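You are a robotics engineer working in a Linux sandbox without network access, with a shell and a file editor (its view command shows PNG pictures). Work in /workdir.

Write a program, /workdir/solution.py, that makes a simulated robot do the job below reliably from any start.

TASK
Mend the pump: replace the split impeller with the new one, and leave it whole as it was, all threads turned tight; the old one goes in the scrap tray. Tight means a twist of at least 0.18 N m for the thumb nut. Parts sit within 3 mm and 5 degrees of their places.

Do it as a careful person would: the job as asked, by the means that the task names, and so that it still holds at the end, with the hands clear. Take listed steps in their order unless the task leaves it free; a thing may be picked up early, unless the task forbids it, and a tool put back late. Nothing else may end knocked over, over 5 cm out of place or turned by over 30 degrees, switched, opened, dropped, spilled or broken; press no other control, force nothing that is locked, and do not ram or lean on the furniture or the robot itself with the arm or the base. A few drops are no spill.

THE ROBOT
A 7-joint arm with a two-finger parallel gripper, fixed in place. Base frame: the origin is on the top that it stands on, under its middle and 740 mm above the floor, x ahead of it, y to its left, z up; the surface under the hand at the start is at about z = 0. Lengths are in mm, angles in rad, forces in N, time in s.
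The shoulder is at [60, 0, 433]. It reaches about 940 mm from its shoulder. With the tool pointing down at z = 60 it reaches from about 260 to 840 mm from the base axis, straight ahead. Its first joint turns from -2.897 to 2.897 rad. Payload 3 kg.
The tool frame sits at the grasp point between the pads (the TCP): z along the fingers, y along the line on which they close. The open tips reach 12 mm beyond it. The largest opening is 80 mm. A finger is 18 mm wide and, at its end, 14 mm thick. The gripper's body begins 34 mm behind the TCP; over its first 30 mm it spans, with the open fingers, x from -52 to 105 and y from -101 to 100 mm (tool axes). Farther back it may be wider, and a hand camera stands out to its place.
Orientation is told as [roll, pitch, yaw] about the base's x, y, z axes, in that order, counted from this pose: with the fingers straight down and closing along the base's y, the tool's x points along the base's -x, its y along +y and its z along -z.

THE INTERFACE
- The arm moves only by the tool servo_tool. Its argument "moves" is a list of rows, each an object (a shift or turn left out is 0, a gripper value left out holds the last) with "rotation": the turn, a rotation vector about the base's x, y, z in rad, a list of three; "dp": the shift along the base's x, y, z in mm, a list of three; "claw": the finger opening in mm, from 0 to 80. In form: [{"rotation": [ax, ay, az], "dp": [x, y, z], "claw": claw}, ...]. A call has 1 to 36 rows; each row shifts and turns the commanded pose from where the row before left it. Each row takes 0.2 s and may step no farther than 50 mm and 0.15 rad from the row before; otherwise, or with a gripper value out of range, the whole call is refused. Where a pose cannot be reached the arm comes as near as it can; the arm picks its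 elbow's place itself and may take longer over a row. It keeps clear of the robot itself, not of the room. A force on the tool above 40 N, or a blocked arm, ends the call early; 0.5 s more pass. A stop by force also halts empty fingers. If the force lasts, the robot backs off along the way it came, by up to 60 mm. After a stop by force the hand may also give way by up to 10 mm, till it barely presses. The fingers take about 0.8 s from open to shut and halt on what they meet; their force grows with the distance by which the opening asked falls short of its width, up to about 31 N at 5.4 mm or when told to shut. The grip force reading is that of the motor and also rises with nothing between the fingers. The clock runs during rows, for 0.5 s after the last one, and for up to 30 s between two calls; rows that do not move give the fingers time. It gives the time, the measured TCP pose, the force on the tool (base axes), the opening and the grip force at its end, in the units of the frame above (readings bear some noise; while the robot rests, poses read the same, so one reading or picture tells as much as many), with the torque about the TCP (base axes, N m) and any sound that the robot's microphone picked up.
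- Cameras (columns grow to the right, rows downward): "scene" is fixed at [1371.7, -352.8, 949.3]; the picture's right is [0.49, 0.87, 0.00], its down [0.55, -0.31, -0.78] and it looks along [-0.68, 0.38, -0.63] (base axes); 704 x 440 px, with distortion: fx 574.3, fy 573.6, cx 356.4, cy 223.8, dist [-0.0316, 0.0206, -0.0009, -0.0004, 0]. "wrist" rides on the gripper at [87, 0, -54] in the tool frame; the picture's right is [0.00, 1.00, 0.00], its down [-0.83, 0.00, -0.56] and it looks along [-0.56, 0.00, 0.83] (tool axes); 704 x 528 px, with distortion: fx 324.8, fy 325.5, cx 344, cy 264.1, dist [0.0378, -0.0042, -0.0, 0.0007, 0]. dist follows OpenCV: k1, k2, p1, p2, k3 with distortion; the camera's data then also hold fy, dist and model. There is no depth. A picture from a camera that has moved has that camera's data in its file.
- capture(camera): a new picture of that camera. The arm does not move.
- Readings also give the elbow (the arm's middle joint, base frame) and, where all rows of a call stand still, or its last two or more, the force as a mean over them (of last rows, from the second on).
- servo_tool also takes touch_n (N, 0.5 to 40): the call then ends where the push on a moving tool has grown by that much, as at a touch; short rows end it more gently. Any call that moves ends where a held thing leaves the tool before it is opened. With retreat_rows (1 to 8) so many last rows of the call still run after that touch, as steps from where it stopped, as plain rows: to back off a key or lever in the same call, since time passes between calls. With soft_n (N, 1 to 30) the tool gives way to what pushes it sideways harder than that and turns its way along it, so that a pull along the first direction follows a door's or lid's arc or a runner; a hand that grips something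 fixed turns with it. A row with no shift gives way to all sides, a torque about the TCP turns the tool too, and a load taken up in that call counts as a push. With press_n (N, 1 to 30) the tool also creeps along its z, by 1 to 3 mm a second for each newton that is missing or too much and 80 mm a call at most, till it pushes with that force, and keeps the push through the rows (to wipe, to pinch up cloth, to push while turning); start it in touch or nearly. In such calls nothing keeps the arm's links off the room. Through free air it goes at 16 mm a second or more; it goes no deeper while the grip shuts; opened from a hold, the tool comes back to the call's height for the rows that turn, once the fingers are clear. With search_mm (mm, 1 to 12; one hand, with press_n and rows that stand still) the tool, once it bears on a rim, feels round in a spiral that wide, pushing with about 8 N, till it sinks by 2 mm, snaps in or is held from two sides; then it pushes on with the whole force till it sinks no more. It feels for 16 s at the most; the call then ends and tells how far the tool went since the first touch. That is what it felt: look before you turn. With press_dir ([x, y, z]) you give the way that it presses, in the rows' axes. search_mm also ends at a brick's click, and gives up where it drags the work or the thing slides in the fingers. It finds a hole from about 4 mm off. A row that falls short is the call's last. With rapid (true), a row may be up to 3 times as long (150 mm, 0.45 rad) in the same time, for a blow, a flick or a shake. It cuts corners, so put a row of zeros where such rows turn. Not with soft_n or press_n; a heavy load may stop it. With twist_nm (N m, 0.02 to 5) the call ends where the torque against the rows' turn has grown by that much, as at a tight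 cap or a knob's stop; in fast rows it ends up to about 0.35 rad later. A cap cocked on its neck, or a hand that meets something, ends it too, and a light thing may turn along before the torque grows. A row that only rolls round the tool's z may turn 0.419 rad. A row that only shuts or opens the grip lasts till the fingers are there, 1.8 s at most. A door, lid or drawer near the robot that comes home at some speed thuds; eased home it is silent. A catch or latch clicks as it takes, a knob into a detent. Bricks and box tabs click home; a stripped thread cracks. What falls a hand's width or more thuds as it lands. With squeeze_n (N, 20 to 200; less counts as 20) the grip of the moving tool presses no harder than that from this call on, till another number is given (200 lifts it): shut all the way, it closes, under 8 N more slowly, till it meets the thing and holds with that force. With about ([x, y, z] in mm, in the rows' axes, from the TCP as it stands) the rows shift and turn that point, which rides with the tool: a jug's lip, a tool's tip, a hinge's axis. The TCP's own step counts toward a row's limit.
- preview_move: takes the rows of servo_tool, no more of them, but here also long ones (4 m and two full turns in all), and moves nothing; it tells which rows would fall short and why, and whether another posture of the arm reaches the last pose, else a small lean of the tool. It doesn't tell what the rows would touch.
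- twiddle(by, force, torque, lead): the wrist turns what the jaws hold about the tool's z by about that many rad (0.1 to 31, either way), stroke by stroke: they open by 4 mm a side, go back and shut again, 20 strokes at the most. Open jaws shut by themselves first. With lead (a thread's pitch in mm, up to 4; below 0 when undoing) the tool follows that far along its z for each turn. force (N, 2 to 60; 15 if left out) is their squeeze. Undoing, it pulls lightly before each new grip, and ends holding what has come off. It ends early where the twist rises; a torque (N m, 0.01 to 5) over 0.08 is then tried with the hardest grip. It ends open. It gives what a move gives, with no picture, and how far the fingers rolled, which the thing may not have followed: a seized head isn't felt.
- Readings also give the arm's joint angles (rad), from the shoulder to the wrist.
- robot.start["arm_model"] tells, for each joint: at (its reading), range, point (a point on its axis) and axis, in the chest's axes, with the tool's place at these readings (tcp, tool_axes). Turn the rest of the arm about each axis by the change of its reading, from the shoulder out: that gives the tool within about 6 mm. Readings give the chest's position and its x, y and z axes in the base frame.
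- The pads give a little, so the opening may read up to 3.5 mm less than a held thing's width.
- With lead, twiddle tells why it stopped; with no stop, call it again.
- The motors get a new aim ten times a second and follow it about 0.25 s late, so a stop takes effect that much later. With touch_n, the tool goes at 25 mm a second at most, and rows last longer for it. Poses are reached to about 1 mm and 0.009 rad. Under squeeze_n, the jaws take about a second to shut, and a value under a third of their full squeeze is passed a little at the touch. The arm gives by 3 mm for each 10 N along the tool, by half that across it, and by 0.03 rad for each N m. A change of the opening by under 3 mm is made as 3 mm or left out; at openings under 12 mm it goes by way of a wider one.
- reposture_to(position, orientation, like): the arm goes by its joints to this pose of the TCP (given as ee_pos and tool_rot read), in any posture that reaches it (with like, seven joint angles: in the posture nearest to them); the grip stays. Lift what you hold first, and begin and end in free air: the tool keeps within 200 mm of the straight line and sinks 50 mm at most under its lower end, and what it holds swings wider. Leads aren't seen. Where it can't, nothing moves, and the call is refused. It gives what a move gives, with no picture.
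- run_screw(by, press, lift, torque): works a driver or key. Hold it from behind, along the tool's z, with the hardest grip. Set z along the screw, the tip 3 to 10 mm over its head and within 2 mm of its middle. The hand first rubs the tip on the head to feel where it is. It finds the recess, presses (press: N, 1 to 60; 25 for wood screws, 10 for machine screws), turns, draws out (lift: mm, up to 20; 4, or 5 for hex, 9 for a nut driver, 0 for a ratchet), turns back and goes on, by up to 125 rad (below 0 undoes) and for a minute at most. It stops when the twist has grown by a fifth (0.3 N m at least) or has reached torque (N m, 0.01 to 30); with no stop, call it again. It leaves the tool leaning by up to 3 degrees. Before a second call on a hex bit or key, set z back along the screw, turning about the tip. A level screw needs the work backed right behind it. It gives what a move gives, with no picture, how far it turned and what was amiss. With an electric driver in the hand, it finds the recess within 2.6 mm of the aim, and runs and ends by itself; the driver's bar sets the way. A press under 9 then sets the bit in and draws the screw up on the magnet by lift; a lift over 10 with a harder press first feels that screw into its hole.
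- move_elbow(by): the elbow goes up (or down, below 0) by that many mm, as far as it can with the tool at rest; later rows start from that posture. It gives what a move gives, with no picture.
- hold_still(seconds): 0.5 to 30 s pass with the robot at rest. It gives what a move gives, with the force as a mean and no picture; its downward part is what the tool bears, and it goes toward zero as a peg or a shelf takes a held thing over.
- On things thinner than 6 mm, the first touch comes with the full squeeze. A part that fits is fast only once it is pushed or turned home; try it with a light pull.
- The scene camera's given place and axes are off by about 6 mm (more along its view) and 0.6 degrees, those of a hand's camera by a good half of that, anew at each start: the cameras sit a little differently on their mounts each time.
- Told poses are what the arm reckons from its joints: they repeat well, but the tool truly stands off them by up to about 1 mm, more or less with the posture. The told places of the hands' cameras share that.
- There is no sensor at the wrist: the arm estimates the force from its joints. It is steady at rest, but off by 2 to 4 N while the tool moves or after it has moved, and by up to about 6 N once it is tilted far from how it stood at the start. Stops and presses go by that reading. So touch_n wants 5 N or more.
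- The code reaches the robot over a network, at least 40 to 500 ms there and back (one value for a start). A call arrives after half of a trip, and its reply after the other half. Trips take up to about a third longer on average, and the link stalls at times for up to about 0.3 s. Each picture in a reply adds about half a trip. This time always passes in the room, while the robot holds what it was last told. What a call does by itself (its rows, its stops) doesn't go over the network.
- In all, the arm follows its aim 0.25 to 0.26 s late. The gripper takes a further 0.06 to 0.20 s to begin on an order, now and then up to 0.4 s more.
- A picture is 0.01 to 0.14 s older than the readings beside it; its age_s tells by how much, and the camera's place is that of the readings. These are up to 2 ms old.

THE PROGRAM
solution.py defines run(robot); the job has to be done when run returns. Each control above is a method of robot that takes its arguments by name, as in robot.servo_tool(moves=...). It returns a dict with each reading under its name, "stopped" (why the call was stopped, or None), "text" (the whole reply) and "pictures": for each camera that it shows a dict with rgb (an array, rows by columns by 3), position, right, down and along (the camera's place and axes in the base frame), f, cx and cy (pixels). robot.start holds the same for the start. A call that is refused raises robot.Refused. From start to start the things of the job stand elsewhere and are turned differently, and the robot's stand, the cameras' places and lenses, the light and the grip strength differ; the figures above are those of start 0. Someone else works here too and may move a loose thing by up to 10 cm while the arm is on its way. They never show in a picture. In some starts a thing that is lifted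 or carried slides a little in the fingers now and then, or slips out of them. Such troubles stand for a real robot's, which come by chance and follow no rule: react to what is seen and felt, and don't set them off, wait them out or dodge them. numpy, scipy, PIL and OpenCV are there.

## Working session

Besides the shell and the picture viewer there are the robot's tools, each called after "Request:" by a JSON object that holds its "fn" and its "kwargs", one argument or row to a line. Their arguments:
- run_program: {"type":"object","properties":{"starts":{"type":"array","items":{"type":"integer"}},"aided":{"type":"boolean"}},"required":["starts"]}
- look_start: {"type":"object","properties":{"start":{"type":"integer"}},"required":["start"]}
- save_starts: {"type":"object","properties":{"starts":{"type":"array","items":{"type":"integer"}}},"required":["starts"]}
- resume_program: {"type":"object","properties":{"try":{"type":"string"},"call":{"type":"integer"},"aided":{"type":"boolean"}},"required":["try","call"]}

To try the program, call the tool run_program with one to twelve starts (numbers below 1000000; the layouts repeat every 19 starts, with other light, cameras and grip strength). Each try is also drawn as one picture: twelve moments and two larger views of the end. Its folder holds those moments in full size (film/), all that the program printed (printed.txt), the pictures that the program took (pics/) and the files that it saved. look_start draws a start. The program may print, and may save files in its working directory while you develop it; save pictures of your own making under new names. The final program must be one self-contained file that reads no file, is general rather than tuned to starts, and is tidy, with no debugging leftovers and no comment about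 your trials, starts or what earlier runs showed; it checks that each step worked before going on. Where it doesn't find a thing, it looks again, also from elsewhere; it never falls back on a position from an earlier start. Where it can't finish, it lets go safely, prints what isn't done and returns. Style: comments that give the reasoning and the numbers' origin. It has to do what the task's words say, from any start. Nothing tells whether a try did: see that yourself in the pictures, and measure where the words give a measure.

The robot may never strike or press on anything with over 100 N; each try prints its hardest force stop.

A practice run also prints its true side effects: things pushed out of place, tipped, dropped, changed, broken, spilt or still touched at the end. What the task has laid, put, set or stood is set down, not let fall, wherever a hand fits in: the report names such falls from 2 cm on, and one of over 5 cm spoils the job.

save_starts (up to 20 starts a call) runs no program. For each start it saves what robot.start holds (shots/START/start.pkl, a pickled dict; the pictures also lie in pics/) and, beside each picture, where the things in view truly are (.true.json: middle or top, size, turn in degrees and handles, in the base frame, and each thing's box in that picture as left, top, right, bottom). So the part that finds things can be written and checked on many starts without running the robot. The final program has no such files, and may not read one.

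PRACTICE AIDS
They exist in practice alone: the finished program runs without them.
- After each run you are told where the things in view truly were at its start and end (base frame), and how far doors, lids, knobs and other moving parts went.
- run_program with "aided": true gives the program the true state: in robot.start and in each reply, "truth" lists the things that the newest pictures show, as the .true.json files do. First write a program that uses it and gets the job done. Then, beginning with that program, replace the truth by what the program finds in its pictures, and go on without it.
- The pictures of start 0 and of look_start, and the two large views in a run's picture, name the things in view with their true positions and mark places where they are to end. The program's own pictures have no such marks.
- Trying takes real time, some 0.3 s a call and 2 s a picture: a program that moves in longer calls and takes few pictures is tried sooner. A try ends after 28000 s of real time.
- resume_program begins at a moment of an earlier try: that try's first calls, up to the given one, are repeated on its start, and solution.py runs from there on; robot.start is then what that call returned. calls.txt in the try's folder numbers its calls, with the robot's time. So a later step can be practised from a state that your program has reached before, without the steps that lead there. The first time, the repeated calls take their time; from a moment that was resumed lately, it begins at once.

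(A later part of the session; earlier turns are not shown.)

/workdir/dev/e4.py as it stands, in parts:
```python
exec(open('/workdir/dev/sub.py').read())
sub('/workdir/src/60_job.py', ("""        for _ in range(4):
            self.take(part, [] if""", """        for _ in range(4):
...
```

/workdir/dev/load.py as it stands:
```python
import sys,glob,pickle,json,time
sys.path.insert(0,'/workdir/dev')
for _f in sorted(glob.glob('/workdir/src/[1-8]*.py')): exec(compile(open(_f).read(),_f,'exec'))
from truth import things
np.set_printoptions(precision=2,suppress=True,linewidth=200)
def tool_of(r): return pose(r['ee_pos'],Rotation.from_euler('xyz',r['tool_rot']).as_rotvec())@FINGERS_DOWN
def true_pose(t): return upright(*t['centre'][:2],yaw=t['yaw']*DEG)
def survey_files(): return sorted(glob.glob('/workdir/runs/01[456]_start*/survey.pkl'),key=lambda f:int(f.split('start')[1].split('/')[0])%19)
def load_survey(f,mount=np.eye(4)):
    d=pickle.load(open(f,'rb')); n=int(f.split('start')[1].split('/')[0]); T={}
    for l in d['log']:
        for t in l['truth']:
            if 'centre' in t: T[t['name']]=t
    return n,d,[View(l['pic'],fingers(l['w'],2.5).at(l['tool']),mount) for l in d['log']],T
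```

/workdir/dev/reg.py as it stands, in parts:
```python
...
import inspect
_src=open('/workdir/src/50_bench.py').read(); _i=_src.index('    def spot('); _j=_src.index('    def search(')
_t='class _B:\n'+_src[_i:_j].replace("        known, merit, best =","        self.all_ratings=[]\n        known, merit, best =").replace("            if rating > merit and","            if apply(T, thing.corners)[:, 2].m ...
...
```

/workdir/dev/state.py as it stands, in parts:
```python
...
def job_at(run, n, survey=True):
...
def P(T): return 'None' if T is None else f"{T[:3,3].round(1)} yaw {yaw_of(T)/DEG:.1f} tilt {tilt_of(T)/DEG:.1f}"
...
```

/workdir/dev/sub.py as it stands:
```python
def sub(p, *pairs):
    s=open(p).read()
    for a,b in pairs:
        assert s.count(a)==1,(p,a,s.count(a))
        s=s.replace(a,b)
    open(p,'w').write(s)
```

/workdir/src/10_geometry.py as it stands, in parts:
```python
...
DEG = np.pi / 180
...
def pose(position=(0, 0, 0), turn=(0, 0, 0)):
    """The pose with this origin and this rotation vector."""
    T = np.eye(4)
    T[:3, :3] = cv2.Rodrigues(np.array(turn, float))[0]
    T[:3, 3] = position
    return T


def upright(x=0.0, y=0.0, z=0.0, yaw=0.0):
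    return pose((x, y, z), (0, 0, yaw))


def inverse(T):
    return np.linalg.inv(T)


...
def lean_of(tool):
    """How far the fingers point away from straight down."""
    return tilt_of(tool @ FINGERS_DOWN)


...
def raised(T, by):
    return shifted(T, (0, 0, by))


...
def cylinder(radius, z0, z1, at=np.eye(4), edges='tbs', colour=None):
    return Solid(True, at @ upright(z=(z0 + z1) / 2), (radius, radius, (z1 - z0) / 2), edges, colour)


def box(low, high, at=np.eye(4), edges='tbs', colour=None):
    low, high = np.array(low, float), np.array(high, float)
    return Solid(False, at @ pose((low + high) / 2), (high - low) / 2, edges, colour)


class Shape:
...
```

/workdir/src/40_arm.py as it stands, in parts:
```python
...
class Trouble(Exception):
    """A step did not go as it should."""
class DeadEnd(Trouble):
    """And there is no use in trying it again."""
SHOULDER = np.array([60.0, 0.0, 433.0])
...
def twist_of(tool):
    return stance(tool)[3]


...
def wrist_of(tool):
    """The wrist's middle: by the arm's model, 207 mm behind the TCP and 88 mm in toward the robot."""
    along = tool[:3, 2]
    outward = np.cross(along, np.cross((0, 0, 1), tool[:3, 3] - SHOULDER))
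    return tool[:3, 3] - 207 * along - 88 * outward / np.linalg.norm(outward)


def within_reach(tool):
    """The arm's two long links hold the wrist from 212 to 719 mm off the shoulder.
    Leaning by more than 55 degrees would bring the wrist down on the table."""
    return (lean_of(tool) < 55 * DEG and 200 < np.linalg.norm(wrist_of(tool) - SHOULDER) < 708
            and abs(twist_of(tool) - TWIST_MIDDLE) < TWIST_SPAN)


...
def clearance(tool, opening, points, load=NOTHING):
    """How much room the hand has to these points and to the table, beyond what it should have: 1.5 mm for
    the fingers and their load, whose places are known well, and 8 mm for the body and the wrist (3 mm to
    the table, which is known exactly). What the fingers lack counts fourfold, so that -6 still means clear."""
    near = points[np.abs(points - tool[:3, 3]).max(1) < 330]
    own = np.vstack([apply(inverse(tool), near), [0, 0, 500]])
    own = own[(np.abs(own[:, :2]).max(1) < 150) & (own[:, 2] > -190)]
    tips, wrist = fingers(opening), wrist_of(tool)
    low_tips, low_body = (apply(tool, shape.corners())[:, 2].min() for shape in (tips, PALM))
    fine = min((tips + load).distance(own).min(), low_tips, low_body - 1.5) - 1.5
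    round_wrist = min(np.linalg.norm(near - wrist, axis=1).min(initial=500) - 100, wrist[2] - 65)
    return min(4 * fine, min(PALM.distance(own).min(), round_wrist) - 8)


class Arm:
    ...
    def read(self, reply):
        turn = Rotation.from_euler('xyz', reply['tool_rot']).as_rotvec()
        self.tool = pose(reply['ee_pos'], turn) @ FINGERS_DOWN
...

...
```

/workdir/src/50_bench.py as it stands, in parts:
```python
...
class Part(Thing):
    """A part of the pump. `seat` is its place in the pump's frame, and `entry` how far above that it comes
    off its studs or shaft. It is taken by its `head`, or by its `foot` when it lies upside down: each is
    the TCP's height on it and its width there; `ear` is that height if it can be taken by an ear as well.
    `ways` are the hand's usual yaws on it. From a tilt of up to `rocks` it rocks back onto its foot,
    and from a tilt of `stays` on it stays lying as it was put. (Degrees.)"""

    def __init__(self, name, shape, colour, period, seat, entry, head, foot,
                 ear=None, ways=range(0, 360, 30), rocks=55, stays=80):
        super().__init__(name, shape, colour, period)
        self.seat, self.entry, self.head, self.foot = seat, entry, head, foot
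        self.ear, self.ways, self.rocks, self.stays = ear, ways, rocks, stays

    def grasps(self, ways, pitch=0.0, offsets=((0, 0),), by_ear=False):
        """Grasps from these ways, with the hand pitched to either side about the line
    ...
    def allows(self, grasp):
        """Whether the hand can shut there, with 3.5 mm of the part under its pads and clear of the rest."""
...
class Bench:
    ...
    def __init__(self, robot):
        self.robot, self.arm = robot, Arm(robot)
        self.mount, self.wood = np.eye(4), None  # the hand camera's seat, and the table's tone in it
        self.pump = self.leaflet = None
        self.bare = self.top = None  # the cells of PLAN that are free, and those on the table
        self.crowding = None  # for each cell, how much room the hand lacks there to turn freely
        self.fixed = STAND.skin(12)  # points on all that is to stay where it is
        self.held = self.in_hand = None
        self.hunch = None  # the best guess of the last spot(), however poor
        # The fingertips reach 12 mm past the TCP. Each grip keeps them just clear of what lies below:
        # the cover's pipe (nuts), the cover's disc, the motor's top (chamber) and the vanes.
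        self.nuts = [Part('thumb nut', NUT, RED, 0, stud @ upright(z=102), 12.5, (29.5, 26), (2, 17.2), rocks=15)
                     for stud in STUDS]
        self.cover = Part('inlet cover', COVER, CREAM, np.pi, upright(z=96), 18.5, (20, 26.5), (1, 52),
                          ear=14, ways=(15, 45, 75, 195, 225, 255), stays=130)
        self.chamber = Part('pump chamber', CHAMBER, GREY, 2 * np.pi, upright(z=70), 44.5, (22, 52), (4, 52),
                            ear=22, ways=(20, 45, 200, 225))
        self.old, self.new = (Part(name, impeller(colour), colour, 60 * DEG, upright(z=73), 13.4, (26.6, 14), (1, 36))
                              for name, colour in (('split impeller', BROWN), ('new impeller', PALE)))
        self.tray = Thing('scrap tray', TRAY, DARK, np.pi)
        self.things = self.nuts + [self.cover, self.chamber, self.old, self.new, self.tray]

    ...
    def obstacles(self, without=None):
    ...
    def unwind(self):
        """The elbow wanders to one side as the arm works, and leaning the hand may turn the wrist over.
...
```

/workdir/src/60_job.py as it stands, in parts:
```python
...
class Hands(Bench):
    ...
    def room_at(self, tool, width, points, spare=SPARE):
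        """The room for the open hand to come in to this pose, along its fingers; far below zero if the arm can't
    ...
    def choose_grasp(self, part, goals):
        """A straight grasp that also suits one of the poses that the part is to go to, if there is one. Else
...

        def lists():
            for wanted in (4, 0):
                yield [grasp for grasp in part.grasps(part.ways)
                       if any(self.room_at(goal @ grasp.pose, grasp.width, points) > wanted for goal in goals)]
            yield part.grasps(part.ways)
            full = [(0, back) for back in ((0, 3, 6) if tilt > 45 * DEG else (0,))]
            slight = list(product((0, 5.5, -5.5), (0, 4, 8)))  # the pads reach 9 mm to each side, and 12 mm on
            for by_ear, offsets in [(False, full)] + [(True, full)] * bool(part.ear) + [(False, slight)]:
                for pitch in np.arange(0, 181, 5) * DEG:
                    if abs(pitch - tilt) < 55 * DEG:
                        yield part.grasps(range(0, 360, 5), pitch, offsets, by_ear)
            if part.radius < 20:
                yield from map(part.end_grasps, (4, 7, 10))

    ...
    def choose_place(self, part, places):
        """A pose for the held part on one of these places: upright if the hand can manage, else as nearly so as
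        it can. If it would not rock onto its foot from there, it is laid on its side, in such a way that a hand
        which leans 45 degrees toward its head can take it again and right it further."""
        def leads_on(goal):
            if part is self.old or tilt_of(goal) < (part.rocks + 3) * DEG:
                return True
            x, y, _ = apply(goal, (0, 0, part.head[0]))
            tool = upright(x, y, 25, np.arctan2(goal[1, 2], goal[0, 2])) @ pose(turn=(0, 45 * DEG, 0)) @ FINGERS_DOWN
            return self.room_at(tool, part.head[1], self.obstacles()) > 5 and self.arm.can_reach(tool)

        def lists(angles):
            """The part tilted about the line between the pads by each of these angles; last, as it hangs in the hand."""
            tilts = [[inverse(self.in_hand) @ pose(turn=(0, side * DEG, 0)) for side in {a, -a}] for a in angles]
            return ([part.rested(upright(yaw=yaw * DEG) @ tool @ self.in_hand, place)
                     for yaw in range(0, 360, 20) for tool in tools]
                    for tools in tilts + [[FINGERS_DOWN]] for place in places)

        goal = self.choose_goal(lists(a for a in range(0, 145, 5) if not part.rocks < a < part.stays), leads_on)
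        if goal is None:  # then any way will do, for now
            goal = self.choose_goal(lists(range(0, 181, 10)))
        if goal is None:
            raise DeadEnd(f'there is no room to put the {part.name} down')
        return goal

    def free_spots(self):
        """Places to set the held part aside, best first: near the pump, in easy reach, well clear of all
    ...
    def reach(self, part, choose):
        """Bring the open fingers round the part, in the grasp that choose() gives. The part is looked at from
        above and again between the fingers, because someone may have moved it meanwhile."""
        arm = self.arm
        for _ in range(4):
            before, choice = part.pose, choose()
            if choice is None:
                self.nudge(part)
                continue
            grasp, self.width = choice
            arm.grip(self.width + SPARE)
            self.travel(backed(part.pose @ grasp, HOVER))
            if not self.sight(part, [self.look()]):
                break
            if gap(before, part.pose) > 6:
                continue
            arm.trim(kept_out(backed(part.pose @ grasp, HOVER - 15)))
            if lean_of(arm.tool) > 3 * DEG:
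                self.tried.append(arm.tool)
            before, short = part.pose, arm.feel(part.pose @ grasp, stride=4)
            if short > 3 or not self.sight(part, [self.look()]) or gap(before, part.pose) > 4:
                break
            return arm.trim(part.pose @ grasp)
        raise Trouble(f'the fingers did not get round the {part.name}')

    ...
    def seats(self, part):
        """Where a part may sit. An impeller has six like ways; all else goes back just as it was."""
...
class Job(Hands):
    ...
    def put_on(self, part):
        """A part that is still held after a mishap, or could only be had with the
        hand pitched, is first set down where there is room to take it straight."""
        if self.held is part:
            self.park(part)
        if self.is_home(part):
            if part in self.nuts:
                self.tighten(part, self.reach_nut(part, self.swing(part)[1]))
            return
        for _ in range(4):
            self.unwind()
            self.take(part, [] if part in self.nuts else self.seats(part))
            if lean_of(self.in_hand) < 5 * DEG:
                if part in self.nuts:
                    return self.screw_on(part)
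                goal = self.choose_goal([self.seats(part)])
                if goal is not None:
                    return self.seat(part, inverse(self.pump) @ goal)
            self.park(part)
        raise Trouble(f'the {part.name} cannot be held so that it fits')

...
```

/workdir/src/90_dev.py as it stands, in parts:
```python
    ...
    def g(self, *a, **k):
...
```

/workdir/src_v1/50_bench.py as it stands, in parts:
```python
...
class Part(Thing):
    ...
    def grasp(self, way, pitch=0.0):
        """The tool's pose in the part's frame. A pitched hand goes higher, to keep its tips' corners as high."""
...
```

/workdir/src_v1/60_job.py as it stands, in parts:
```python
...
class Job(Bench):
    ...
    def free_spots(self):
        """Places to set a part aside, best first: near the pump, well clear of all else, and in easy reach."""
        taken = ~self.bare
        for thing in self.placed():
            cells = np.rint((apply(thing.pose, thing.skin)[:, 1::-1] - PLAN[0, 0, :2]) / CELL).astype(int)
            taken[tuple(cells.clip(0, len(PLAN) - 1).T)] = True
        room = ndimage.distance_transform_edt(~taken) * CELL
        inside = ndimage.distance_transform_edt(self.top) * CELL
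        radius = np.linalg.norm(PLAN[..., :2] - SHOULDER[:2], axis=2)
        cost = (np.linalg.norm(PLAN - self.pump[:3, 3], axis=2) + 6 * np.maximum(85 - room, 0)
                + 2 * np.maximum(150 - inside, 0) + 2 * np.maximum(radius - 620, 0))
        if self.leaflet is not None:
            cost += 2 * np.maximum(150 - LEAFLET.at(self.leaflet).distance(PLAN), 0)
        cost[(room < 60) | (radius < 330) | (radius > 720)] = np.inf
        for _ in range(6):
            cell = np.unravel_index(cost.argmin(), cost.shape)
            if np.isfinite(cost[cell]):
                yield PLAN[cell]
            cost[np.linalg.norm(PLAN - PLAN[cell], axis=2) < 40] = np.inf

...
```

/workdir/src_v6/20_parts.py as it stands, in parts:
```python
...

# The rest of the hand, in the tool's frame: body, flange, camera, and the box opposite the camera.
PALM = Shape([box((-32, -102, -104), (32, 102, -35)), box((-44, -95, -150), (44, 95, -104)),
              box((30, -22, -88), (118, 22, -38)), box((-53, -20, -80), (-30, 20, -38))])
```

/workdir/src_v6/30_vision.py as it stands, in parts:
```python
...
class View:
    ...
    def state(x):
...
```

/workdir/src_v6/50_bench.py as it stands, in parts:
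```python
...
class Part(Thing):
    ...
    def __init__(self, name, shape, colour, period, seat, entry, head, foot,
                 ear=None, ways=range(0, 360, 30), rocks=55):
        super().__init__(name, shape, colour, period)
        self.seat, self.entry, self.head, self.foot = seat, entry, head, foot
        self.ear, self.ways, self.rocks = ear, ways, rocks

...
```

```bash
cd /workdir; grep  "choose_g\|SPOT\|TROUBLE\|IN HAND\|blocked" runs/043_start216/log.txt | cut -c1-200 | head -70
```

```text
      choose_grasp(inlet cover) -> [ 4.4  1.2 -2.9] yaw -165.0 tilt 50.0 w 52
    choose_goal(.) -> [ 22.  470.8  37.4] yaw 17.9 tilt 130.0
    IN HAND [ 1.2 -0.3  5.8] change [ 0.7 -0.2  0.5] [ 0.  -0.  -0.1]
      choose_goal(.) -> [ 22.  470.8  37.4] yaw 17.9 tilt 130.0
        SPOT inlet cover views 4 fallen True -> True [ 35.3 468.8  21.3] yaw 5.2 tilt 179.7 cpu 14.6 | T [35.0, 470.0, 11.0] yaw 5.0 tilt 180
      choose_grasp(inlet cover) -> [-1.3 -1.9 -0.9] yaw 55.0 tilt 50.0 w 52
    choose_goal(.) -> [ 22.  470.8  40.7] yaw -119.2 tilt 130.0
    IN HAND [ 1.4 -0.5  2.2] change [ 0.5 -0.4  0.3] [ 0.  -0.  -0.2]
      choose_goal(.) -> [ 22.  470.7  40.7] yaw -118.9 tilt 130.0
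        SPOT inlet cover views 4 fallen True -> True [ 33.1 466.   21.2] yaw -128.8 tilt 179.7 cpu 13.8 | T [33.0, 467.0, 11.0] yaw -129.0 tilt 180
      choose_grasp(inlet cover) -> [-2.3 -4.  -2.9] yaw 60.0 tilt 50.0 w 52
    choose_goal(.) -> [ 22.  470.1  40.2] yaw -110.5 tilt 130.0
    IN HAND [ 1.4 -0.6  6.1] change [ 0.6 -0.8  0.4] [-0.  -0.  -0.1]
      choose_goal(.) -> [ 22.  470.1  40.2] yaw -110.3 tilt 130.0
        SPOT inlet cover views 4 fallen True -> True [ 48.3 468.   21.1] yaw -116.4 tilt 179.4 cpu 14.9 | T [48.0, 469.0, 11.0] yaw -116.0 tilt 180
      choose_grasp(inlet cover) -> [-1.6 -4.3 -2.9] yaw 70.0 tilt 50.0 w 52
    choose_goal(.) -> [ 35.2 463.9  38.5] yaw 27.0 tilt 130.0
    IN HAND [1.4 0.4 4.8] change [ 0.4  0.  -0.2] [-0.   0.  -0.4]
      choose_goal(.) -> [ 35.3 463.9  38.6] yaw 27.6 tilt 130.0
        SPOT inlet cover views 4 fallen True -> True [ 20.7 480.5  21.3] yaw 34.5 tilt 179.6 cpu 14.9 | T [20.0, 482.0, 11.0] yaw 35.0 tilt 180
  !! TROUBLE the inlet cover cannot be held so that it fits
  SPOT inlet cover views 4 fallen True -> True [ 20.8 480.4  21.1] yaw 34.5 tilt 179.7 cpu 13.3 | T [20.0, 482.0, 11.0] yaw 35.0 tilt 180
      choose_grasp(inlet cover) -> [0. 0. 1.] yaw -140.0 tilt 45.0 w 52
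    choose_goal(.) -> [ 22.  470.   41.3] yaw 53.0 tilt 130.0
    IN HAND [ 1.1 -0.3 -0.6] change [ 0.4 -0.9  0.3] [ 0.   0.  -0.5]
      choose_goal(.) -> [ 22.  469.8  41.3] yaw 53.7 tilt 130.0
        SPOT inlet cover views 4 fallen True -> True [ 32.6 469.7  21.4] yaw 38.8 tilt 179.6 cpu 14.7 | T [32.0, 471.0, 11.0] yaw 39.0 tilt 180
      choose_grasp(inlet cover) -> [-0.  -2.3 -0.9] yaw 90.0 tilt 50.0 w 52
    choose_goal(.) -> [ 35.2 463.8  32.5] yaw 40.0 tilt 130.0
    IN HAND [1.  0.4 2. ] change [ 0.2  0.9 -0.5] [0.  0.  0.2]
      choose_goal(.) -> [ 35.1 463.8  32.4] yaw 39.6 tilt 130.0
        SPOT inlet cover views 4 fallen True -> True [ 25.8 477.1  21.2] yaw 34.4 tilt 179.8 cpu 14.3 | T [25.0, 478.0, 11.0] yaw 35.0 tilt 180
      choose_grasp(inlet cover) -> [0. 0. 1.] yaw 85.0 tilt 50.0 w 52
    >198  12 [-21.4  27.1  28.9] {'touch_n': 16} -> [7.9, 501.0, 44.4] [0.019, 0.873, 2.267] w 50.7 F [-1.3, -1.0, 0.4] Mz 0.12 q3 0.269 q5 -0.562 q7 -0.119 ## the wrist leant on something, up to 40 N
      >200  4 [-21.5  27.   28.9]  -> [7.7, 500.8, 45.5] [0.019, 0.873, 2.267] w 68.9 F [-0.8, -0.8, 0.7] Mz 0.06 q3 0.271 q5 -0.562 q7 -0.119 ## the wrist leant on something, up to 12 N ## stopped in
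      !! TROUBLE the arm did not get where it was sent (stopped in row 2: the arm was blocked (hand on something outside); the commanded pose is now the measured one)
  >202  15 [-33.4  42.   45. ] {'touch_n': 20} -> [7.5, 500.6, 46.7] [0.019, 0.873, 2.267] w 68.9 F [-1.2, -0.8, 0.4] Mz 0.04 q3 0.271 q5 -0.562 q7 -0.119 ## the wrist leant on something, up to 44 N #
  SPOT inlet cover views 4 fallen True -> True [  8.1 499.   21.4] yaw 34.2 tilt 178.9 cpu 13.3 | T [8.0, 500.0, 11.0] yaw 34.0 tilt 180
      choose_grasp(inlet cover) -> [ 1.6  1.4 -1.1] yaw -140.0 tilt 45.0 w 52
    choose_goal(.) -> [ 22.  470.1  41.2] yaw 51.8 tilt 130.0
    IN HAND [ 0.4 -0.4  2.9] change [ 0.1 -0.2  0.4] [ 0.  -0.  -0.4]
      choose_goal(.) -> [ 22.  469.9  41.2] yaw 52.4 tilt 130.0
        SPOT inlet cover views 4 fallen True -> True [ 55.1 467.8  21.1] yaw 39.3 tilt 179.6 cpu 15.1 | T [54.0, 469.0, 11.0] yaw 39.0 tilt 180
      choose_grasp(inlet cover) -> [-0.4 -4.6 -2.9] yaw 85.0 tilt 50.0 w 52
    choose_goal(.) -> [ 74.7 403.5  34.1] yaw 32.5 tilt 130.0
    IN HAND [1.1 0.4 5.1] change [ 0.6  0.4 -0.4] [-0.  0. -0.]
      choose_goal(.) -> [ 74.7 403.5  34.1] yaw 32.5 tilt 130.0
        SPOT inlet cover views 4 fallen True -> True [ 55.4 417.5  21.4] yaw 45.8 tilt 179.8 cpu 12.4 | T [55.0, 419.0, 11.0] yaw 46.0 tilt 180
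      choose_grasp(inlet cover) -> [-0.  -2.3 -0.9] yaw 90.0 tilt 50.0 w 52
    choose_goal(.) -> [ 35.2 463.8  32.6] yaw 39.8 tilt 130.0
    IN HAND [2.  0.4 2.1] change [ 1.   0.8 -0.7] [ 0.   0.  -0.1]
      choose_goal(.) -> [ 35.2 463.9  32.6] yaw 39.9 tilt 130.0
        SPOT inlet cover views 4 fallen True -> True [ 23.  480.   21.1] yaw 21.9 tilt 179.7 cpu 14.6 | T [22.0, 481.0, 11.0] yaw 22.0 tilt 180
      choose_grasp(inlet cover) -> [0. 0. 1.] yaw 75.0 tilt 45.0 w 52
    choose_goal(.) -> [ 22.  470.7  37.1] yaw -104.4 tilt 130.0
    IN HAND [ 0.3 -0.6 -0.4] change [-0.3 -1.   0.4] [ 0.  -0.  -0.5]
      choose_goal(.) -> [ 22.  470.6  37.2] yaw -103.6 tilt 130.0
        SPOT inlet cover views 4 fallen True -> True [ 36.7 468.2  21.2] yaw -99.7 tilt 179.1 cpu 12.6 | T [36.0, 469.0, 11.0] yaw -99.0 tilt 180
  !! TROUBLE the inlet cover cannot be held so that it fits
  SPOT inlet cover views 4 fallen True -> True [ 36.4 468.3  21.2] yaw -99.6 tilt 179.1 cpu 15.0 | T [36.0, 469.0, 11.0] yaw -99.0 tilt 180
      choose_grasp(inlet cover) -> [-0.  -4.6 -2.9] yaw 90.0 tilt 50.0 w 52
    choose_goal(.) -> [ 35.1 463.8  32.3] yaw 39.9 tilt 130.0
    IN HAND [0.7 0.4 5. ] change [ 0.3  0.2 -0.2] [-0.  -0.   0.2]
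      choose_goal(.) -> [ 35.1 463.8  32.2] yaw 39.6 tilt 130.0
        SPOT inlet cover views 4 fallen True -> True [ 19.5 481.4  21.2] yaw 29.3 tilt 179.5 cpu 14.8 | T [19.0, 482.0, 11.0] yaw 29.0 tilt 180
      choose_grasp(inlet cover) -> [ 1.7  1.2 -1.1] yaw -145.0 tilt 45.0 w 52
    choose_goal(.) -> [ 22.  470.6  40.8] yaw 42.4 tilt 130.0
    IN HAND [ 0.5 -0.6  2.6] change [ 0.2 -0.9  0.5] [0.  0.  0.2]
      choose_goal(.) -> [ 22.  470.7  40.8] yaw 42.2 tilt 130.0
        SPOT inlet cover views 4 fallen True -> True [ 24.8 466.1  21.4] yaw 22.6 tilt 179.9 cpu 14.8 | T [24.0, 467.0, 11.0] yaw 23.0 tilt 180
```

```bash
cd /workdir && cat > dev/e5.py <<'E'
exec(open('/workdir/dev/sub.py').read())
sub('/workdir/src/20_parts.py', ("""# The rest of the hand, in the tool's frame: body, flange, camera, and the box opposite the camera.
PALM = Shape([box((-32, -102, -104), (32, 102, -35)), box((-44, -95, -150), (44, 95, -104)),
              box((30, -22, -88), (118, 22, -38)), box((-53, -20, -80), (-30, 20, -38))])""",
"""# The rest of the hand, in the tool's frame: body, flange, camera, the box opposite the camera, and the last joint.
PALM = Shape([box((-32, -102, -104), (32, 102, -35)), box((-44, -95, -150), (44, 95, -104)),
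              box((30, -22, -88), (118, 22, -38)), box((-53, -20, -80), (-30, 20, -38)), cylinder(55, -295, -150)])"""))
sub('/workdir/src/40_arm.py', ("""    Leaning by more than 55 degrees would bring the wrist down on the table.\"\"\"
    return (lean_of(tool) < 55 * DEG""", """    Leaning by more than 60 degrees would bring the wrist down on the table.\"\"\"
    return (lean_of(tool) < 61 * DEG"""),
("(own[:, 2] > -190)]", "(own[:, 2] > -330)]"))
sub('/workdir/src/50_bench.py', ("""From a tilt of up to `rocks` it rocks back onto its foot,
    and from a tilt of `stays` on it stays lying as it was put. (Degrees.)\"\"\"""", """From a tilt of up to `rocks` it rocks back onto its foot:
    that is a little less than where its centre of mass comes over its edge. (Degrees.)\"\"\""""),
("rocks=55, stays=80):", "rocks=55):"),
("self.ear, self.ways, self.rocks, self.stays = ear, ways, rocks, stays", "self.ear, self.ways, self.rocks = ear, ways, rocks"),
("stays=130)", "rocks=75)"))
sub('/workdir/src/60_job.py', ("if not part.rocks < a < part.stays)", "if not part.rocks < a < 80)"),
("""        def lists():
            for wanted in (4, 0):""", """        def lists():
            if part is self.cover and tilt > 150 * DEG:
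                # It does not stay on its side, so it has to be turned over in one go. Only when it
                # hangs by the ear nearest to the hand, is the camera high enough off the table for that.
                ways = [way + half for way in range(-30, 31, 10) for half in (0, 180)]
                yield [grasp for grasp in part.grasps(ways, 130 * DEG, ((0, 0), (0, 3)), by_ear=True)
                       if grasp.pose[:2, 2] @ grasp.pose[:2, 3] < 0]
            for wanted in (4, 0):"""),
("""        for _ in range(4):
            self.unwind()""", """        for _ in range(6):
            self.unwind()"""),
("raise Trouble(f'the {part.name} cannot be held so that it fits')", "raise DeadEnd(f'the {part.name} cannot be held so that it fits')"))
E
python3 dev/e5.py && ./build.sh && cat > dev/t3.py <<'E'
exec(open('/workdir/dev/state.py').read())
import time
job = job_at('041_start216', 40); part = job.cover
job.arm.can_reach = lambda t: True
pts = job.obstacles(part); print(P(part.pose))
t=time.time(); g = job.choose_grasp(part, job.seats(part)); T = part.pose @ g.pose; print(time.time()-t, P(g.pose), g.width, P(T), lean_of(T)/DEG, job.room_at(T, g.width, pts), wrist_of(T))
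job.held, job.in_hand, job.width, job.arm.tool = part, inverse(g.pose), g.width, raised(T, 50)
t=time.time(); goal = job.choose_place(part, job.free_spots()); U = goal @ g.pose; print(time.time()-t, P(goal), P(U), lean_of(U)/DEG, job.room_at(U, g.width, job.obstacles()), wrist_of(U), twist_of(U))
E
python3 dev/t3.py
```

```text
1893 solution.py
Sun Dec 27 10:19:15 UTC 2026
[514.3  45.2  21.2] yaw -2.8 tilt 179.6
7.950303554534912 [ 4.6 -0.  -2.9] yaw 180.0 tilt 50.0 52 [518.9  45.   24. ] yaw 177.0 tilt 129.7 50.347312043181674 6.492185449284534 [621.93  32.33 223.55]
14.43985390663147 [ 77.6 403.7  37.1] yaw 140.0 tilt 110.0 [ 78.4 402.9  42.4] yaw -40.0 tilt 160.0 20.000000000000032 12 [128.72 271.6  217.91] 0.9183231283087582
```

```bash
cd /workdir && cat > dev/t3.py <<'E'
exec(open('/workdir/dev/state.py').read())
import time
job = job_at('041_start216', 40); part = job.cover
job.arm.can_reach = lambda t: True
pts = job.obstacles(part); print(P(part.pose))
ways = [way + half for way in range(-30, 31, 10) for half in (0, 180)]
for g in part.grasps(ways, 130 * DEG, ((0, 0), (0, 3)), by_ear=True):
    if g.pose[:2, 2] @ g.pose[:2, 3] < 0:
        T = part.pose @ g.pose
        if T[2,0] > 0: print(P(g.pose), 'reach', within_reach(T), round(twist_of(T),2), np.linalg.norm(wrist_of(T)-SHOULDER).round(), 'room', round(job.room_at(T, g.width, pts),1), round(clearance(T, 35, pts), 1), part.allows(g), T[:3,3].round(), wrist_of(T).round())
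E
python3 dev/t3.py
```

```text
[514.3  45.2  21.2] yaw -2.8 tilt 179.6
[28.3 28.3  1. ] yaw -165.0 tilt 50.0 reach True -0.34 615.0 room -12.9 -12.9 False [541.  16.  20.] [635. -34. 218.]
[30.5 28.9 -0.9] yaw -165.0 tilt 50.0 reach True -0.34 616.0 room -12.9 -12.9 False [543.  15.  22.] [637. -35. 220.]
[28.3 28.3  1. ] yaw -155.0 tilt 50.0 reach True -0.52 605.0 room -16.8 -16.8 False [541.  16.  20.] [622. -60. 216.]
[30.4 29.3 -0.9] yaw -155.0 tilt 50.0 reach True -0.52 606.0 room -16.8 -16.8 False [543.  15.  22.] [624. -61. 218.]
[28.3 28.3  1. ] yaw -145.0 tilt 50.0 reach True -0.69 592.0 room -10.3 -23.1 False [541.  16.  20.] [603. -83. 213.]
[30.2 29.6 -0.9] yaw -145.0 tilt 50.0 reach True -0.69 593.0 room -11.8 -22.6 True [543.  14.  22.] [605. -84. 215.]
[28.3 28.3  1. ] yaw -135.0 tilt 50.0 reach True -0.87 576.0 room -31.3 -31.5 True [541.  16.  20.] [ 579. -104.  207.]
[29.9 29.9 -0.9] yaw -135.0 tilt 50.0 reach True -0.87 577.0 room -32.9 -33.0 True [543.  14.  22.] [ 581. -105.  209.]
[28.3 28.3  1. ] yaw -125.0 tilt 50.0 reach True -1.04 558.0 room -48.0 -48.3 False [541.  16.  20.] [ 552. -120.  199.]
[29.6 30.2 -0.9] yaw -125.0 tilt 50.0 reach True -1.04 558.0 room -49.3 -49.8 True [542.  14.  22.] [ 553. -122.  201.]
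[28.3 28.3  1. ] yaw -115.0 tilt 50.0 reach True -1.22 539.0 room -55.0 -60.7 False [541.  16.  20.] [ 521. -133.  187.]
[29.3 30.4 -0.9] yaw -115.0 tilt 50.0 reach True -1.21 539.0 room -57.3 -62.7 False [542.  13.  22.] [ 522. -135.  190.]
[28.3 28.3  1. ] yaw -105.0 tilt 50.0 reach True -1.39 522.0 room -66.3 -69.0 False [541.  16.  20.] [ 490. -142.  172.]
[28.9 30.5 -0.9] yaw -105.0 tilt 50.0 reach True -1.39 522.0 room -67.2 -71.2 False [542.  13.  22.] [ 490. -144.  175.]
[-28.3 -28.3   1. ] yaw 15.0 tilt 50.0 reach True 2.66 421.0 room -14.7 -14.7 False [487.  75.  20.] [277. 113.  91.]
[-30.5 -28.9  -0.9] yaw 15.0 tilt 50.0 reach True 2.66 418.0 room -10.1 -10.1 False [485.  76.  22.] [275. 114.  93.]
[-28.3 -28.3   1. ] yaw 25.0 tilt 50.0 reach True 2.49 429.0 room -9.0 -9.0 False [487.  75.  20.] [285. 138.  94.]
[-30.4 -29.3  -0.9] yaw 25.0 tilt 50.0 reach True 2.48 427.0 room -9.1 -3.5 False [485.  76.  22.] [282. 139.  96.]
[-28.3 -28.3   1. ] yaw 35.0 tilt 50.0 reach True 2.31 439.0 room -11.3 -13.9 False [487.  75.  20.] [295. 160.  99.]
[-30.2 -29.6  -0.9] yaw 35.0 tilt 50.0 reach True 2.31 437.0 room -12.2 -14.5 True [486.  76.  22.] [293. 162. 101.]
[-28.3 -28.3   1. ] yaw 45.0 tilt 50.0 reach True 2.14 448.0 room -28.6 -29.8 True [487.  75.  20.] [308. 180. 107.]
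[-29.9 -29.9  -0.9] yaw 45.0 tilt 50.0 reach True 2.13 446.0 room -28.6 -29.8 True [486.  77.  22.] [307. 181. 109.]
[-28.3 -28.3   1. ] yaw 55.0 tilt 50.0 reach True 1.96 456.0 room -23.0 -25.7 False [487.  75.  20.] [324. 196. 118.]
[-29.6 -30.2  -0.9] yaw 55.0 tilt 50.0 reach True 1.96 454.0 room -26.0 -26.6 True [486.  77.  22.] [323. 197. 120.]
[-28.3 -28.3   1. ] yaw 65.0 tilt 50.0 reach True 1.79 463.0 room -21.0 -23.5 False [487.  75.  20.] [344. 207. 132.]
[-29.3 -30.4  -0.9] yaw 65.0 tilt 50.0 reach True 1.78 462.0 room -20.8 -22.2 False [487.  77.  22.] [343. 209. 134.]
[-28.3 -28.3   1. ] yaw 75.0 tilt 50.0 reach True 1.61 471.0 room -26.4 -27.9 False [487.  75.  20.] [368. 215. 149.]
[-28.9 -30.5  -0.9] yaw 75.0 tilt 50.0 reach True 1.61 470.0 room -23.4 -24.9 False [487.  77.  22.] [368. 217. 152.]
```

```bash
cd /workdir && cat > dev/e6.py <<'E'
exec(open('/workdir/dev/sub.py').read())
sub('/workdir/src/60_job.py', ("""                ways = [way + half for way in range(-30, 31, 10) for half in (0, 180)]
                yield [grasp for grasp in part.grasps(ways, 130 * DEG, ((0, 0), (0, 3)), by_ear=True)
                       if grasp.pose[:2, 2] @ grasp.pose[:2, 3] < 0]""",
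"""                grasps = part.grasps(range(0, 360, 10), 130 * DEG, [(0, 3), (0, 6)], by_ear=True)
                yield [grasp for grasp in grasps if grasp.pose[:2, 2] @ grasp.pose[:2, 3] < -28]"""))
E
python3 dev/e6.py && ./build.sh && cat > dev/t3.py <<'E'
exec(open('/workdir/dev/state.py').read())
import time
job = job_at('041_start216', 40); part = job.cover
job.arm.can_reach = lambda t: True
for g in part.grasps(range(0, 360, 10), 130 * DEG, [(0, 3), (0, 6)], by_ear=True)[:144]:
    if g.pose[:2, 2] @ g.pose[:2, 3] < -28: print(P(g.pose), part.allows(g))
for yaw in (0, 40, 90, 130):
    part.pose = upright(60, 430, 21, yaw*DEG) @ pose(turn=(0, np.pi, 0)); job.held = None
    pts = job.obstacles(part)
    t=time.time(); g = job.choose_grasp(part, job.seats(part)); T = part.pose @ g.pose; print(time.time()-t, P(g.pose), g.width, P(T), lean_of(T)/DEG, job.room_at(T, g.width, pts), wrist_of(T))
    job.held, job.in_hand, job.width, job.arm.tool = part, inverse(g.pose), g.width, raised(T, 50)
    t=time.time(); goal = job.choose_place(part, job.free_spots()); U = goal @ g.pose; print('   ', time.time()-t, P(goal), P(U), lean_of(U)/DEG, job.room_at(U, g.width, job.obstacles()), wrist_of(U), twist_of(U))
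E
python3 dev/t3.py
```

```text
1892 solution.py
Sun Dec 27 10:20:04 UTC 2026
[29.9 29.9 -0.9] yaw 45.0 tilt 50.0 True
[31.5 31.5 -2.9] yaw 45.0 tilt 50.0 True
[29.6 30.2 -0.9] yaw 55.0 tilt 50.0 True
[30.9 32.  -2.9] yaw 55.0 tilt 50.0 True
[29.3 30.4 -0.9] yaw 65.0 tilt 50.0 False
[30.2 32.4 -2.9] yaw 65.0 tilt 50.0 True
[28.9 30.5 -0.9] yaw 75.0 tilt 50.0 False
[29.5 32.7 -2.9] yaw 75.0 tilt 50.0 False
[30.5 28.9 -0.9] yaw -165.0 tilt 50.0 False
[32.7 29.5 -2.9] yaw -165.0 tilt 50.0 False
[30.4 29.3 -0.9] yaw -155.0 tilt 50.0 False
[32.4 30.2 -2.9] yaw -155.0 tilt 50.0 True
[30.2 29.6 -0.9] yaw -145.0 tilt 50.0 True
[32.  30.9 -2.9] yaw -145.0 tilt 50.0 True
[29.9 29.9 -0.9] yaw -135.0 tilt 50.0 True
[31.5 31.5 -2.9] yaw -135.0 tilt 50.0 True
[29.6 30.2 -0.9] yaw -125.0 tilt 50.0 True
[30.9 32.  -2.9] yaw -125.0 tilt 50.0 True
[29.3 30.4 -0.9] yaw -115.0 tilt 50.0 False
[30.2 32.4 -2.9] yaw -115.0 tilt 50.0 True
[28.9 30.5 -0.9] yaw -105.0 tilt 50.0 False
[29.5 32.7 -2.9] yaw -105.0 tilt 50.0 False
[30.5 28.9 -0.9] yaw 15.0 tilt 50.0 False
[32.7 29.5 -2.9] yaw 15.0 tilt 50.0 False
[30.4 29.3 -0.9] yaw 25.0 tilt 50.0 False
[32.4 30.2 -2.9] yaw 25.0 tilt 50.0 True
[30.2 29.6 -0.9] yaw 35.0 tilt 50.0 True
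[32.  30.9 -2.9] yaw 35.0 tilt 50.0 True
4.014535188674927 [ 3.3  3.3 -2.9] yaw -135.0 tilt 50.0 52 [ 56.7 433.3  23.9] yaw -45.0 tilt 130.0 50.00000000000001 12 [-54.87 478.29 213.87]
    8.746637105941772 [ 78.5 404.1  49.3] yaw -134.9 tilt 100.0 [ 80.1 402.9  54.3] yaw -35.0 tilt 150.0 30.00000000000003 0.5465981456951425 [160.71 259.53 207.75] 1.0098288818299999
3.9644289016723633 [ 0.4  4.6 -2.9] yaw -95.0 tilt 50.0 52 [ 56.7 433.3  23.9] yaw -45.0 tilt 130.0 50.00000000000001 12 [-54.87 478.29 213.87]
    9.671828985214233 [ 78.3 404.2  39.8] yaw -126.3 tilt 105.0 [ 79.6 403.3  45. ] yaw -35.0 tilt 155.0 25.000000000000004 6.725565478146848 [147.11 267.8  211.36] 1.0084790119146052
8.102248191833496 [0. 0. 1.] yaw 25.0 tilt 45.0 52 [ 60. 430.  20.] yaw -115.0 tilt 135.0 45.0 4.868181051756622 [121.86 497.45 225.47]
    10.37513780593872 [ 78.1 404.3  45.8] yaw 18.7 tilt 110.0 [ 77.3 404.9  45.5] yaw -35.0 tilt 155.0 24.99999999999999 7.5738995767370625 [145.33 269.43 211.67] 1.0026650128508252
3.88230037689209 [-4.6  0.4 -2.9] yaw -5.0 tilt 50.0 52 [ 56.7 433.3  23.9] yaw -45.0 tilt 130.0 50.000000000000014 12 [-54.87 478.29 213.87]
    15.27384066581726 [ 77.  403.   34.6] yaw -59.3 tilt 110.0 [ 77.8 402.2  39.9] yaw -45.0 tilt 160.0 20.00000000000001 8.327292550663984 [124.06 266.8  213.45] 0.8295312332877377
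```

```bash
cd /workdir && cat > dev/t3.py <<'E'
exec(open('/workdir/dev/state.py').read())
import time
job = job_at('041_start216', 40); part = job.cover
job.arm.can_reach = lambda t: True
for yaw in (0, 40, 90, 130):
    part.pose = upright(60, 430, 21, yaw*DEG) @ pose(turn=(0, np.pi, 0)); job.held = None
    pts = job.obstacles(part)
    for g in part.grasps(range(0, 360, 10), 130 * DEG, [(0, 3), (0, 6)], by_ear=True):
        T = part.pose @ g.pose
        if g.pose[:2, 2] @ g.pose[:2, 3] < -28 and T[2,0]>0 and part.allows(g): print(yaw, P(T), within_reach(T), round(twist_of(T),2), round(job.room_at(T, g.width, pts),1), wrist_of(T).round())
E
python3 dev/t3.py
```

```text
0 [ 27.6 460.2  23.9] yaw -25.0 tilt 130.0 True 1.06 -18.5 [-111.  451.  201.]
0 [ 29.8 459.6  21.9] yaw -35.0 tilt 130.0 True 0.89 -14.6 [-95. 480. 208.]
0 [ 28.  460.9  23.9] yaw -35.0 tilt 130.0 True 0.89 -7.2 [-97. 482. 210.]
0 [ 30.1 459.9  21.9] yaw -45.0 tilt 130.0 True 0.72 -10.6 [-78. 507. 214.]
0 [ 28.5 461.5  23.9] yaw -45.0 tilt 130.0 True 0.72 -7.6 [-79. 508. 216.]
0 [ 30.4 460.2  21.9] yaw -55.0 tilt 130.0 True 0.55 -9.6 [-57. 529. 218.]
0 [ 29.1 462.   23.9] yaw -55.0 tilt 130.0 True 0.54 -10.4 [-58. 530. 220.]
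0 [ 29.8 462.4  23.9] yaw -65.0 tilt 130.0 True 0.37 -15.8 [-33. 547. 222.]
0 [ 92.4 399.8  23.9] yaw 155.0 tilt 130.0 False -1.93 -100 [230. 252. 123.]
0 [ 90.2 400.4  21.9] yaw 145.0 tilt 130.0 False -2.11 -100 [214. 234. 109.]
0 [ 92.  399.1  23.9] yaw 145.0 tilt 130.0 False -2.1 -100 [216. 233. 111.]
0 [ 89.9 400.1  21.9] yaw 135.0 tilt 130.0 False -2.28 -100 [197. 219. 101.]
0 [ 91.5 398.5  23.9] yaw 135.0 tilt 130.0 False -2.28 -100 [198. 217. 103.]
0 [ 89.6 399.8  21.9] yaw 125.0 tilt 130.0 False 3.83 -100 [176. 205.  95.]
0 [ 90.9 398.   23.9] yaw 125.0 tilt 130.0 False 3.83 -100 [177. 204.  97.]
0 [ 90.2 397.6  23.9] yaw 115.0 tilt 130.0 False 3.65 -100 [153. 193.  94.]
40 [ 15.7 432.3  23.9] yaw 15.0 tilt 130.0 True 1.73 -33.8 [-129.  305.  141.]
40 [ 17.9 433.3  21.9] yaw 5.0 tilt 130.0 True 1.56 -37.0 [-132.  332.  156.]
40 [ 15.6 433.1  23.9] yaw 5.0 tilt 130.0 True 1.56 -38.4 [-133.  332.  158.]
40 [ 17.9 433.7  21.9] yaw -5.0 tilt 130.0 True 1.39 -38.5 [-132.  362.  174.]
40 [ 15.6 433.9  23.9] yaw -5.0 tilt 130.0 True 1.38 -40.4 [-134.  362.  176.]
40 [ 17.9 434.1  21.9] yaw -15.0 tilt 130.0 True 1.21 -32.3 [-127.  394.  189.]
40 [ 15.7 434.7  23.9] yaw -15.0 tilt 130.0 True 1.21 -34.4 [-129.  395.  191.]
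40 [ 16.  435.4  23.9] yaw -25.0 tilt 130.0 True 1.03 -27.5 [-120.  428.  203.]
40 [104.3 427.7  23.9] yaw -165.0 tilt 130.0 True -1.21 -47.6 [249. 388. 191.]
40 [102.1 426.7  21.9] yaw -175.0 tilt 130.0 True -1.39 -23.2 [252. 355. 174.]
40 [104.4 426.9  23.9] yaw -175.0 tilt 130.0 True -1.38 -23.2 [254. 355. 176.]
40 [102.1 426.3  21.9] yaw 175.0 tilt 130.0 True -1.56 -7.7 [251. 325. 156.]
40 [104.4 426.1  23.9] yaw 175.0 tilt 130.0 True -1.55 -7.7 [253. 325. 159.]
40 [102.1 425.9  21.9] yaw 165.0 tilt 130.0 True -1.73 -6.7 [247. 299. 138.]
40 [104.3 425.3  23.9] yaw 165.0 tilt 130.0 True -1.73 -9.7 [248. 298. 141.]
40 [104.  424.6  23.9] yaw 155.0 tilt 130.0 False -1.9 -100 [239. 276. 125.]
90 [ 29.8 397.6  23.9] yaw 65.0 tilt 130.0 True 2.63 -14.0 [-33. 193.  94.]
90 [ 30.4 399.8  21.9] yaw 55.0 tilt 130.0 True 2.46 -17.0 [-56. 205.  95.]
90 [ 29.1 398.   23.9] yaw 55.0 tilt 130.0 True 2.45 -19.1 [-57. 204.  97.]
90 [ 30.1 400.1  21.9] yaw 45.0 tilt 130.0 True 2.28 -27.5 [-77. 219. 101.]
90 [ 28.5 398.5  23.9] yaw 45.0 tilt 130.0 True 2.28 -29.7 [-78. 217. 103.]
90 [ 29.8 400.4  21.9] yaw 35.0 tilt 130.0 True 2.11 -27.7 [-94. 234. 109.]
90 [ 28.  399.1  23.9] yaw 35.0 tilt 130.0 True 2.1 -29.6 [-96. 233. 111.]
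90 [ 27.6 399.8  23.9] yaw 25.0 tilt 130.0 True 1.93 -26.2 [-110.  252.  123.]
90 [ 90.2 462.4  23.9] yaw -115.0 tilt 130.0 True -0.37 -8.7 [153. 547. 222.]
90 [ 89.6 460.2  21.9] yaw -125.0 tilt 130.0 True -0.55 -36.1 [177. 529. 218.]
90 [ 90.9 462.   23.9] yaw -125.0 tilt 130.0 True -0.54 -36.7 [178. 530. 220.]
90 [ 89.9 459.9  21.9] yaw -135.0 tilt 130.0 True -0.72 -57.4 [198. 507. 214.]
90 [ 91.5 461.5  23.9] yaw -135.0 tilt 130.0 True -0.72 -58.9 [199. 508. 216.]
90 [ 90.2 459.6  21.9] yaw -145.0 tilt 130.0 True -0.89 -59.2 [215. 480. 208.]
90 [ 92.  460.9  23.9] yaw -145.0 tilt 130.0 True -0.89 -61.5 [217. 482. 210.]
90 [ 92.4 460.2  23.9] yaw -155.0 tilt 130.0 True -1.06 -45.8 [231. 451. 201.]
130 [ 57.7 385.7  23.9] yaw 105.0 tilt 130.0 False 3.4 -100 [ 99. 175.  90.]
130 [ 56.7 387.9  21.9] yaw 95.0 tilt 130.0 True 3.22 -17.0 [ 71. 173.  88.]
130 [ 56.9 385.6  23.9] yaw 95.0 tilt 130.0 True 3.22 -15.0 [ 71. 171.  90.]
130 [ 56.3 387.9  21.9] yaw 85.0 tilt 130.0 True 3.04 -6.0 [ 43. 173.  88.]
130 [ 56.1 385.6  23.9] yaw 85.0 tilt 130.0 True 3.04 -90.9 [ 43. 171.  90.]
130 [ 55.9 387.9  21.9] yaw 75.0 tilt 130.0 True 2.87 -11.0 [ 15. 177.  89.]
130 [ 55.3 385.7  23.9] yaw 75.0 tilt 130.0 True 2.87 -9.4 [ 15. 175.  91.]
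130 [ 54.6 386.   23.9] yaw 65.0 tilt 130.0 True 2.69 -14.5 [-12. 182.  93.]
130 [ 62.3 474.3  23.9] yaw -75.0 tilt 130.0 True 0.27 -31.3 [ 21. 570. 223.]
130 [ 63.3 472.1  21.9] yaw -85.0 tilt 130.0 True 0.09 -41.9 [ 49. 573. 222.]
130 [ 63.1 474.4  23.9] yaw -85.0 tilt 130.0 True 0.09 -44.9 [ 49. 576. 224.]
130 [ 63.7 472.1  21.9] yaw -95.0 tilt 130.0 True -0.08 -36.4 [ 77. 573. 222.]
130 [ 63.9 474.4  23.9] yaw -95.0 tilt 130.0 True -0.08 -36.4 [ 77. 576. 224.]
130 [ 64.1 472.1  21.9] yaw -105.0 tilt 130.0 True -0.25 -22.6 [105. 568. 221.]
130 [ 64.7 474.3  23.9] yaw -105.0 tilt 130.0 True -0.25 -22.6 [105. 570. 223.]
130 [ 65.4 474.   23.9] yaw -115.0 tilt 130.0 True -0.42 -9.6 [132. 558. 222.]
```

```bash
cd /workdir && grep -l "TEST DROP inlet cover" runs/*/log.txt | while read f; do echo -n "$f: "; grep "SPOT inlet cover.*fallen True" $f | sed 's/.*-> //' | cut -c1-60 | head -2 | tr '\n' '|'; echo; done; echo; for p in "thumb nut" "pump chamber" "new impeller" "split impeller" "inlet cover"; do echo "$p"; grep -h "SPOT $p.*fallen True -> True" runs/0[23]*/log.txt runs/04[01]*/log.txt | sed 's/.*True \[[^]]*\] yaw [-0-9.]* tilt \([0-9]*\).*/\1/' | awk '{b=int(($1+10)/20)*20; h[b]++} END {for (k in h) printf "%s:%s ", k, h[k]; print ""}'; done
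```

```text
runs/026_start41/log.txt: True [ 29.9 375.1   0.1] yaw 60.5 tilt 0.0 cpu 9.0 | T [30.0|
runs/026_start46/log.txt: True [405.2  54.8   5.3] yaw -109.0 tilt 179.8 cpu 9.5 | T [|
runs/026_start47/log.txt: True [413.   19.5   5.8] yaw -121.1 tilt 179.7 cpu 10.3 | T |True [413.1  19.7   5.6] yaw -121.1 tilt 179.5 cpu 11.5 | T |
runs/026_start48/log.txt: True [648.2 145.4   5.5] yaw -107.9 tilt 179.5 cpu 9.6 | T [|
runs/026_start49/log.txt: True [384.5 -69.9   5.7] yaw -130.4 tilt 179.8 cpu 11.4 | T |True [384.6 -69.9   5.3] yaw -130.5 tilt 179.7 cpu 11.7 | T |
runs/026_start50/log.txt: True [635.4  19.5   5.6] yaw -110.2 tilt 179.8 cpu 12.1 | T |True [635.3  19.6   5.9] yaw -110.2 tilt 179.8 cpu 12.1 | T |
runs/026_start52/log.txt: True [482.8  33.9   5.9] yaw 74.7 tilt 179.5 cpu 9.2 | T [48|True [482.6  33.8   6. ] yaw 74.6 tilt 179.8 cpu 12.4 | T [4|
runs/027_start58/log.txt: True [ 18.3 556.2  -0.3] yaw -52.0 tilt 0.0 cpu 9.9 | T [18.|
runs/027_start61/log.txt: True [203.5 326.7   0.6] yaw 41.1 tilt 0.0 cpu 15.1 | T [204|
runs/027_start62/log.txt: True [449.7 200.   -0.5] yaw 20.0 tilt 0.0 cpu 10.3 | T [449|
runs/041_start213/log.txt: True [379.7 354.5   0.1] yaw 20.1 tilt 0.0 cpu 10.6 | T [380|
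runs/041_start215/log.txt: True [655.4   5.5   0.2] yaw -22.7 tilt 0.0 cpu 10.3 | T [65|
runs/041_start216/log.txt: True [514.   44.9  21.7] yaw -2.8 tilt 179.7 cpu 9.4 | T [51|True [ 63.2 425.1  21.1] yaw -41.7 tilt 179.6 cpu 9.6 | T [6|
runs/041_start217/log.txt: True [601.1  59.1   0.1] yaw -22.6 tilt 0.0 cpu 10.4 | T [60|
runs/041_start220/log.txt: True [384.2 -70.4   0.2] yaw -40.1 tilt 0.0 cpu 10.0 | T [38|True [412.    3.2   0.2] yaw -8.5 tilt 0.0 cpu 12.7 | T [412|
runs/041_start221/log.txt: True [574.7 -31.3   0.1] yaw -21.0 tilt 0.0 cpu 12.0 | T [57|
runs/041_start223/log.txt: True [461.3 -21.7   0.1] yaw -47.8 tilt 0.0 cpu 12.0 | T [46|

thumb nut
0:78 80:102 100:1 160:12 180:24 
pump chamber
0:18 20:1 140:11 160:1 180:12 
new impeller
0:76 20:3 40:1 80:1 100:2 140:1 180:5 
split impeller
0:4 140:2 
inlet cover
0:18 120:11 140:6 180:44 
```

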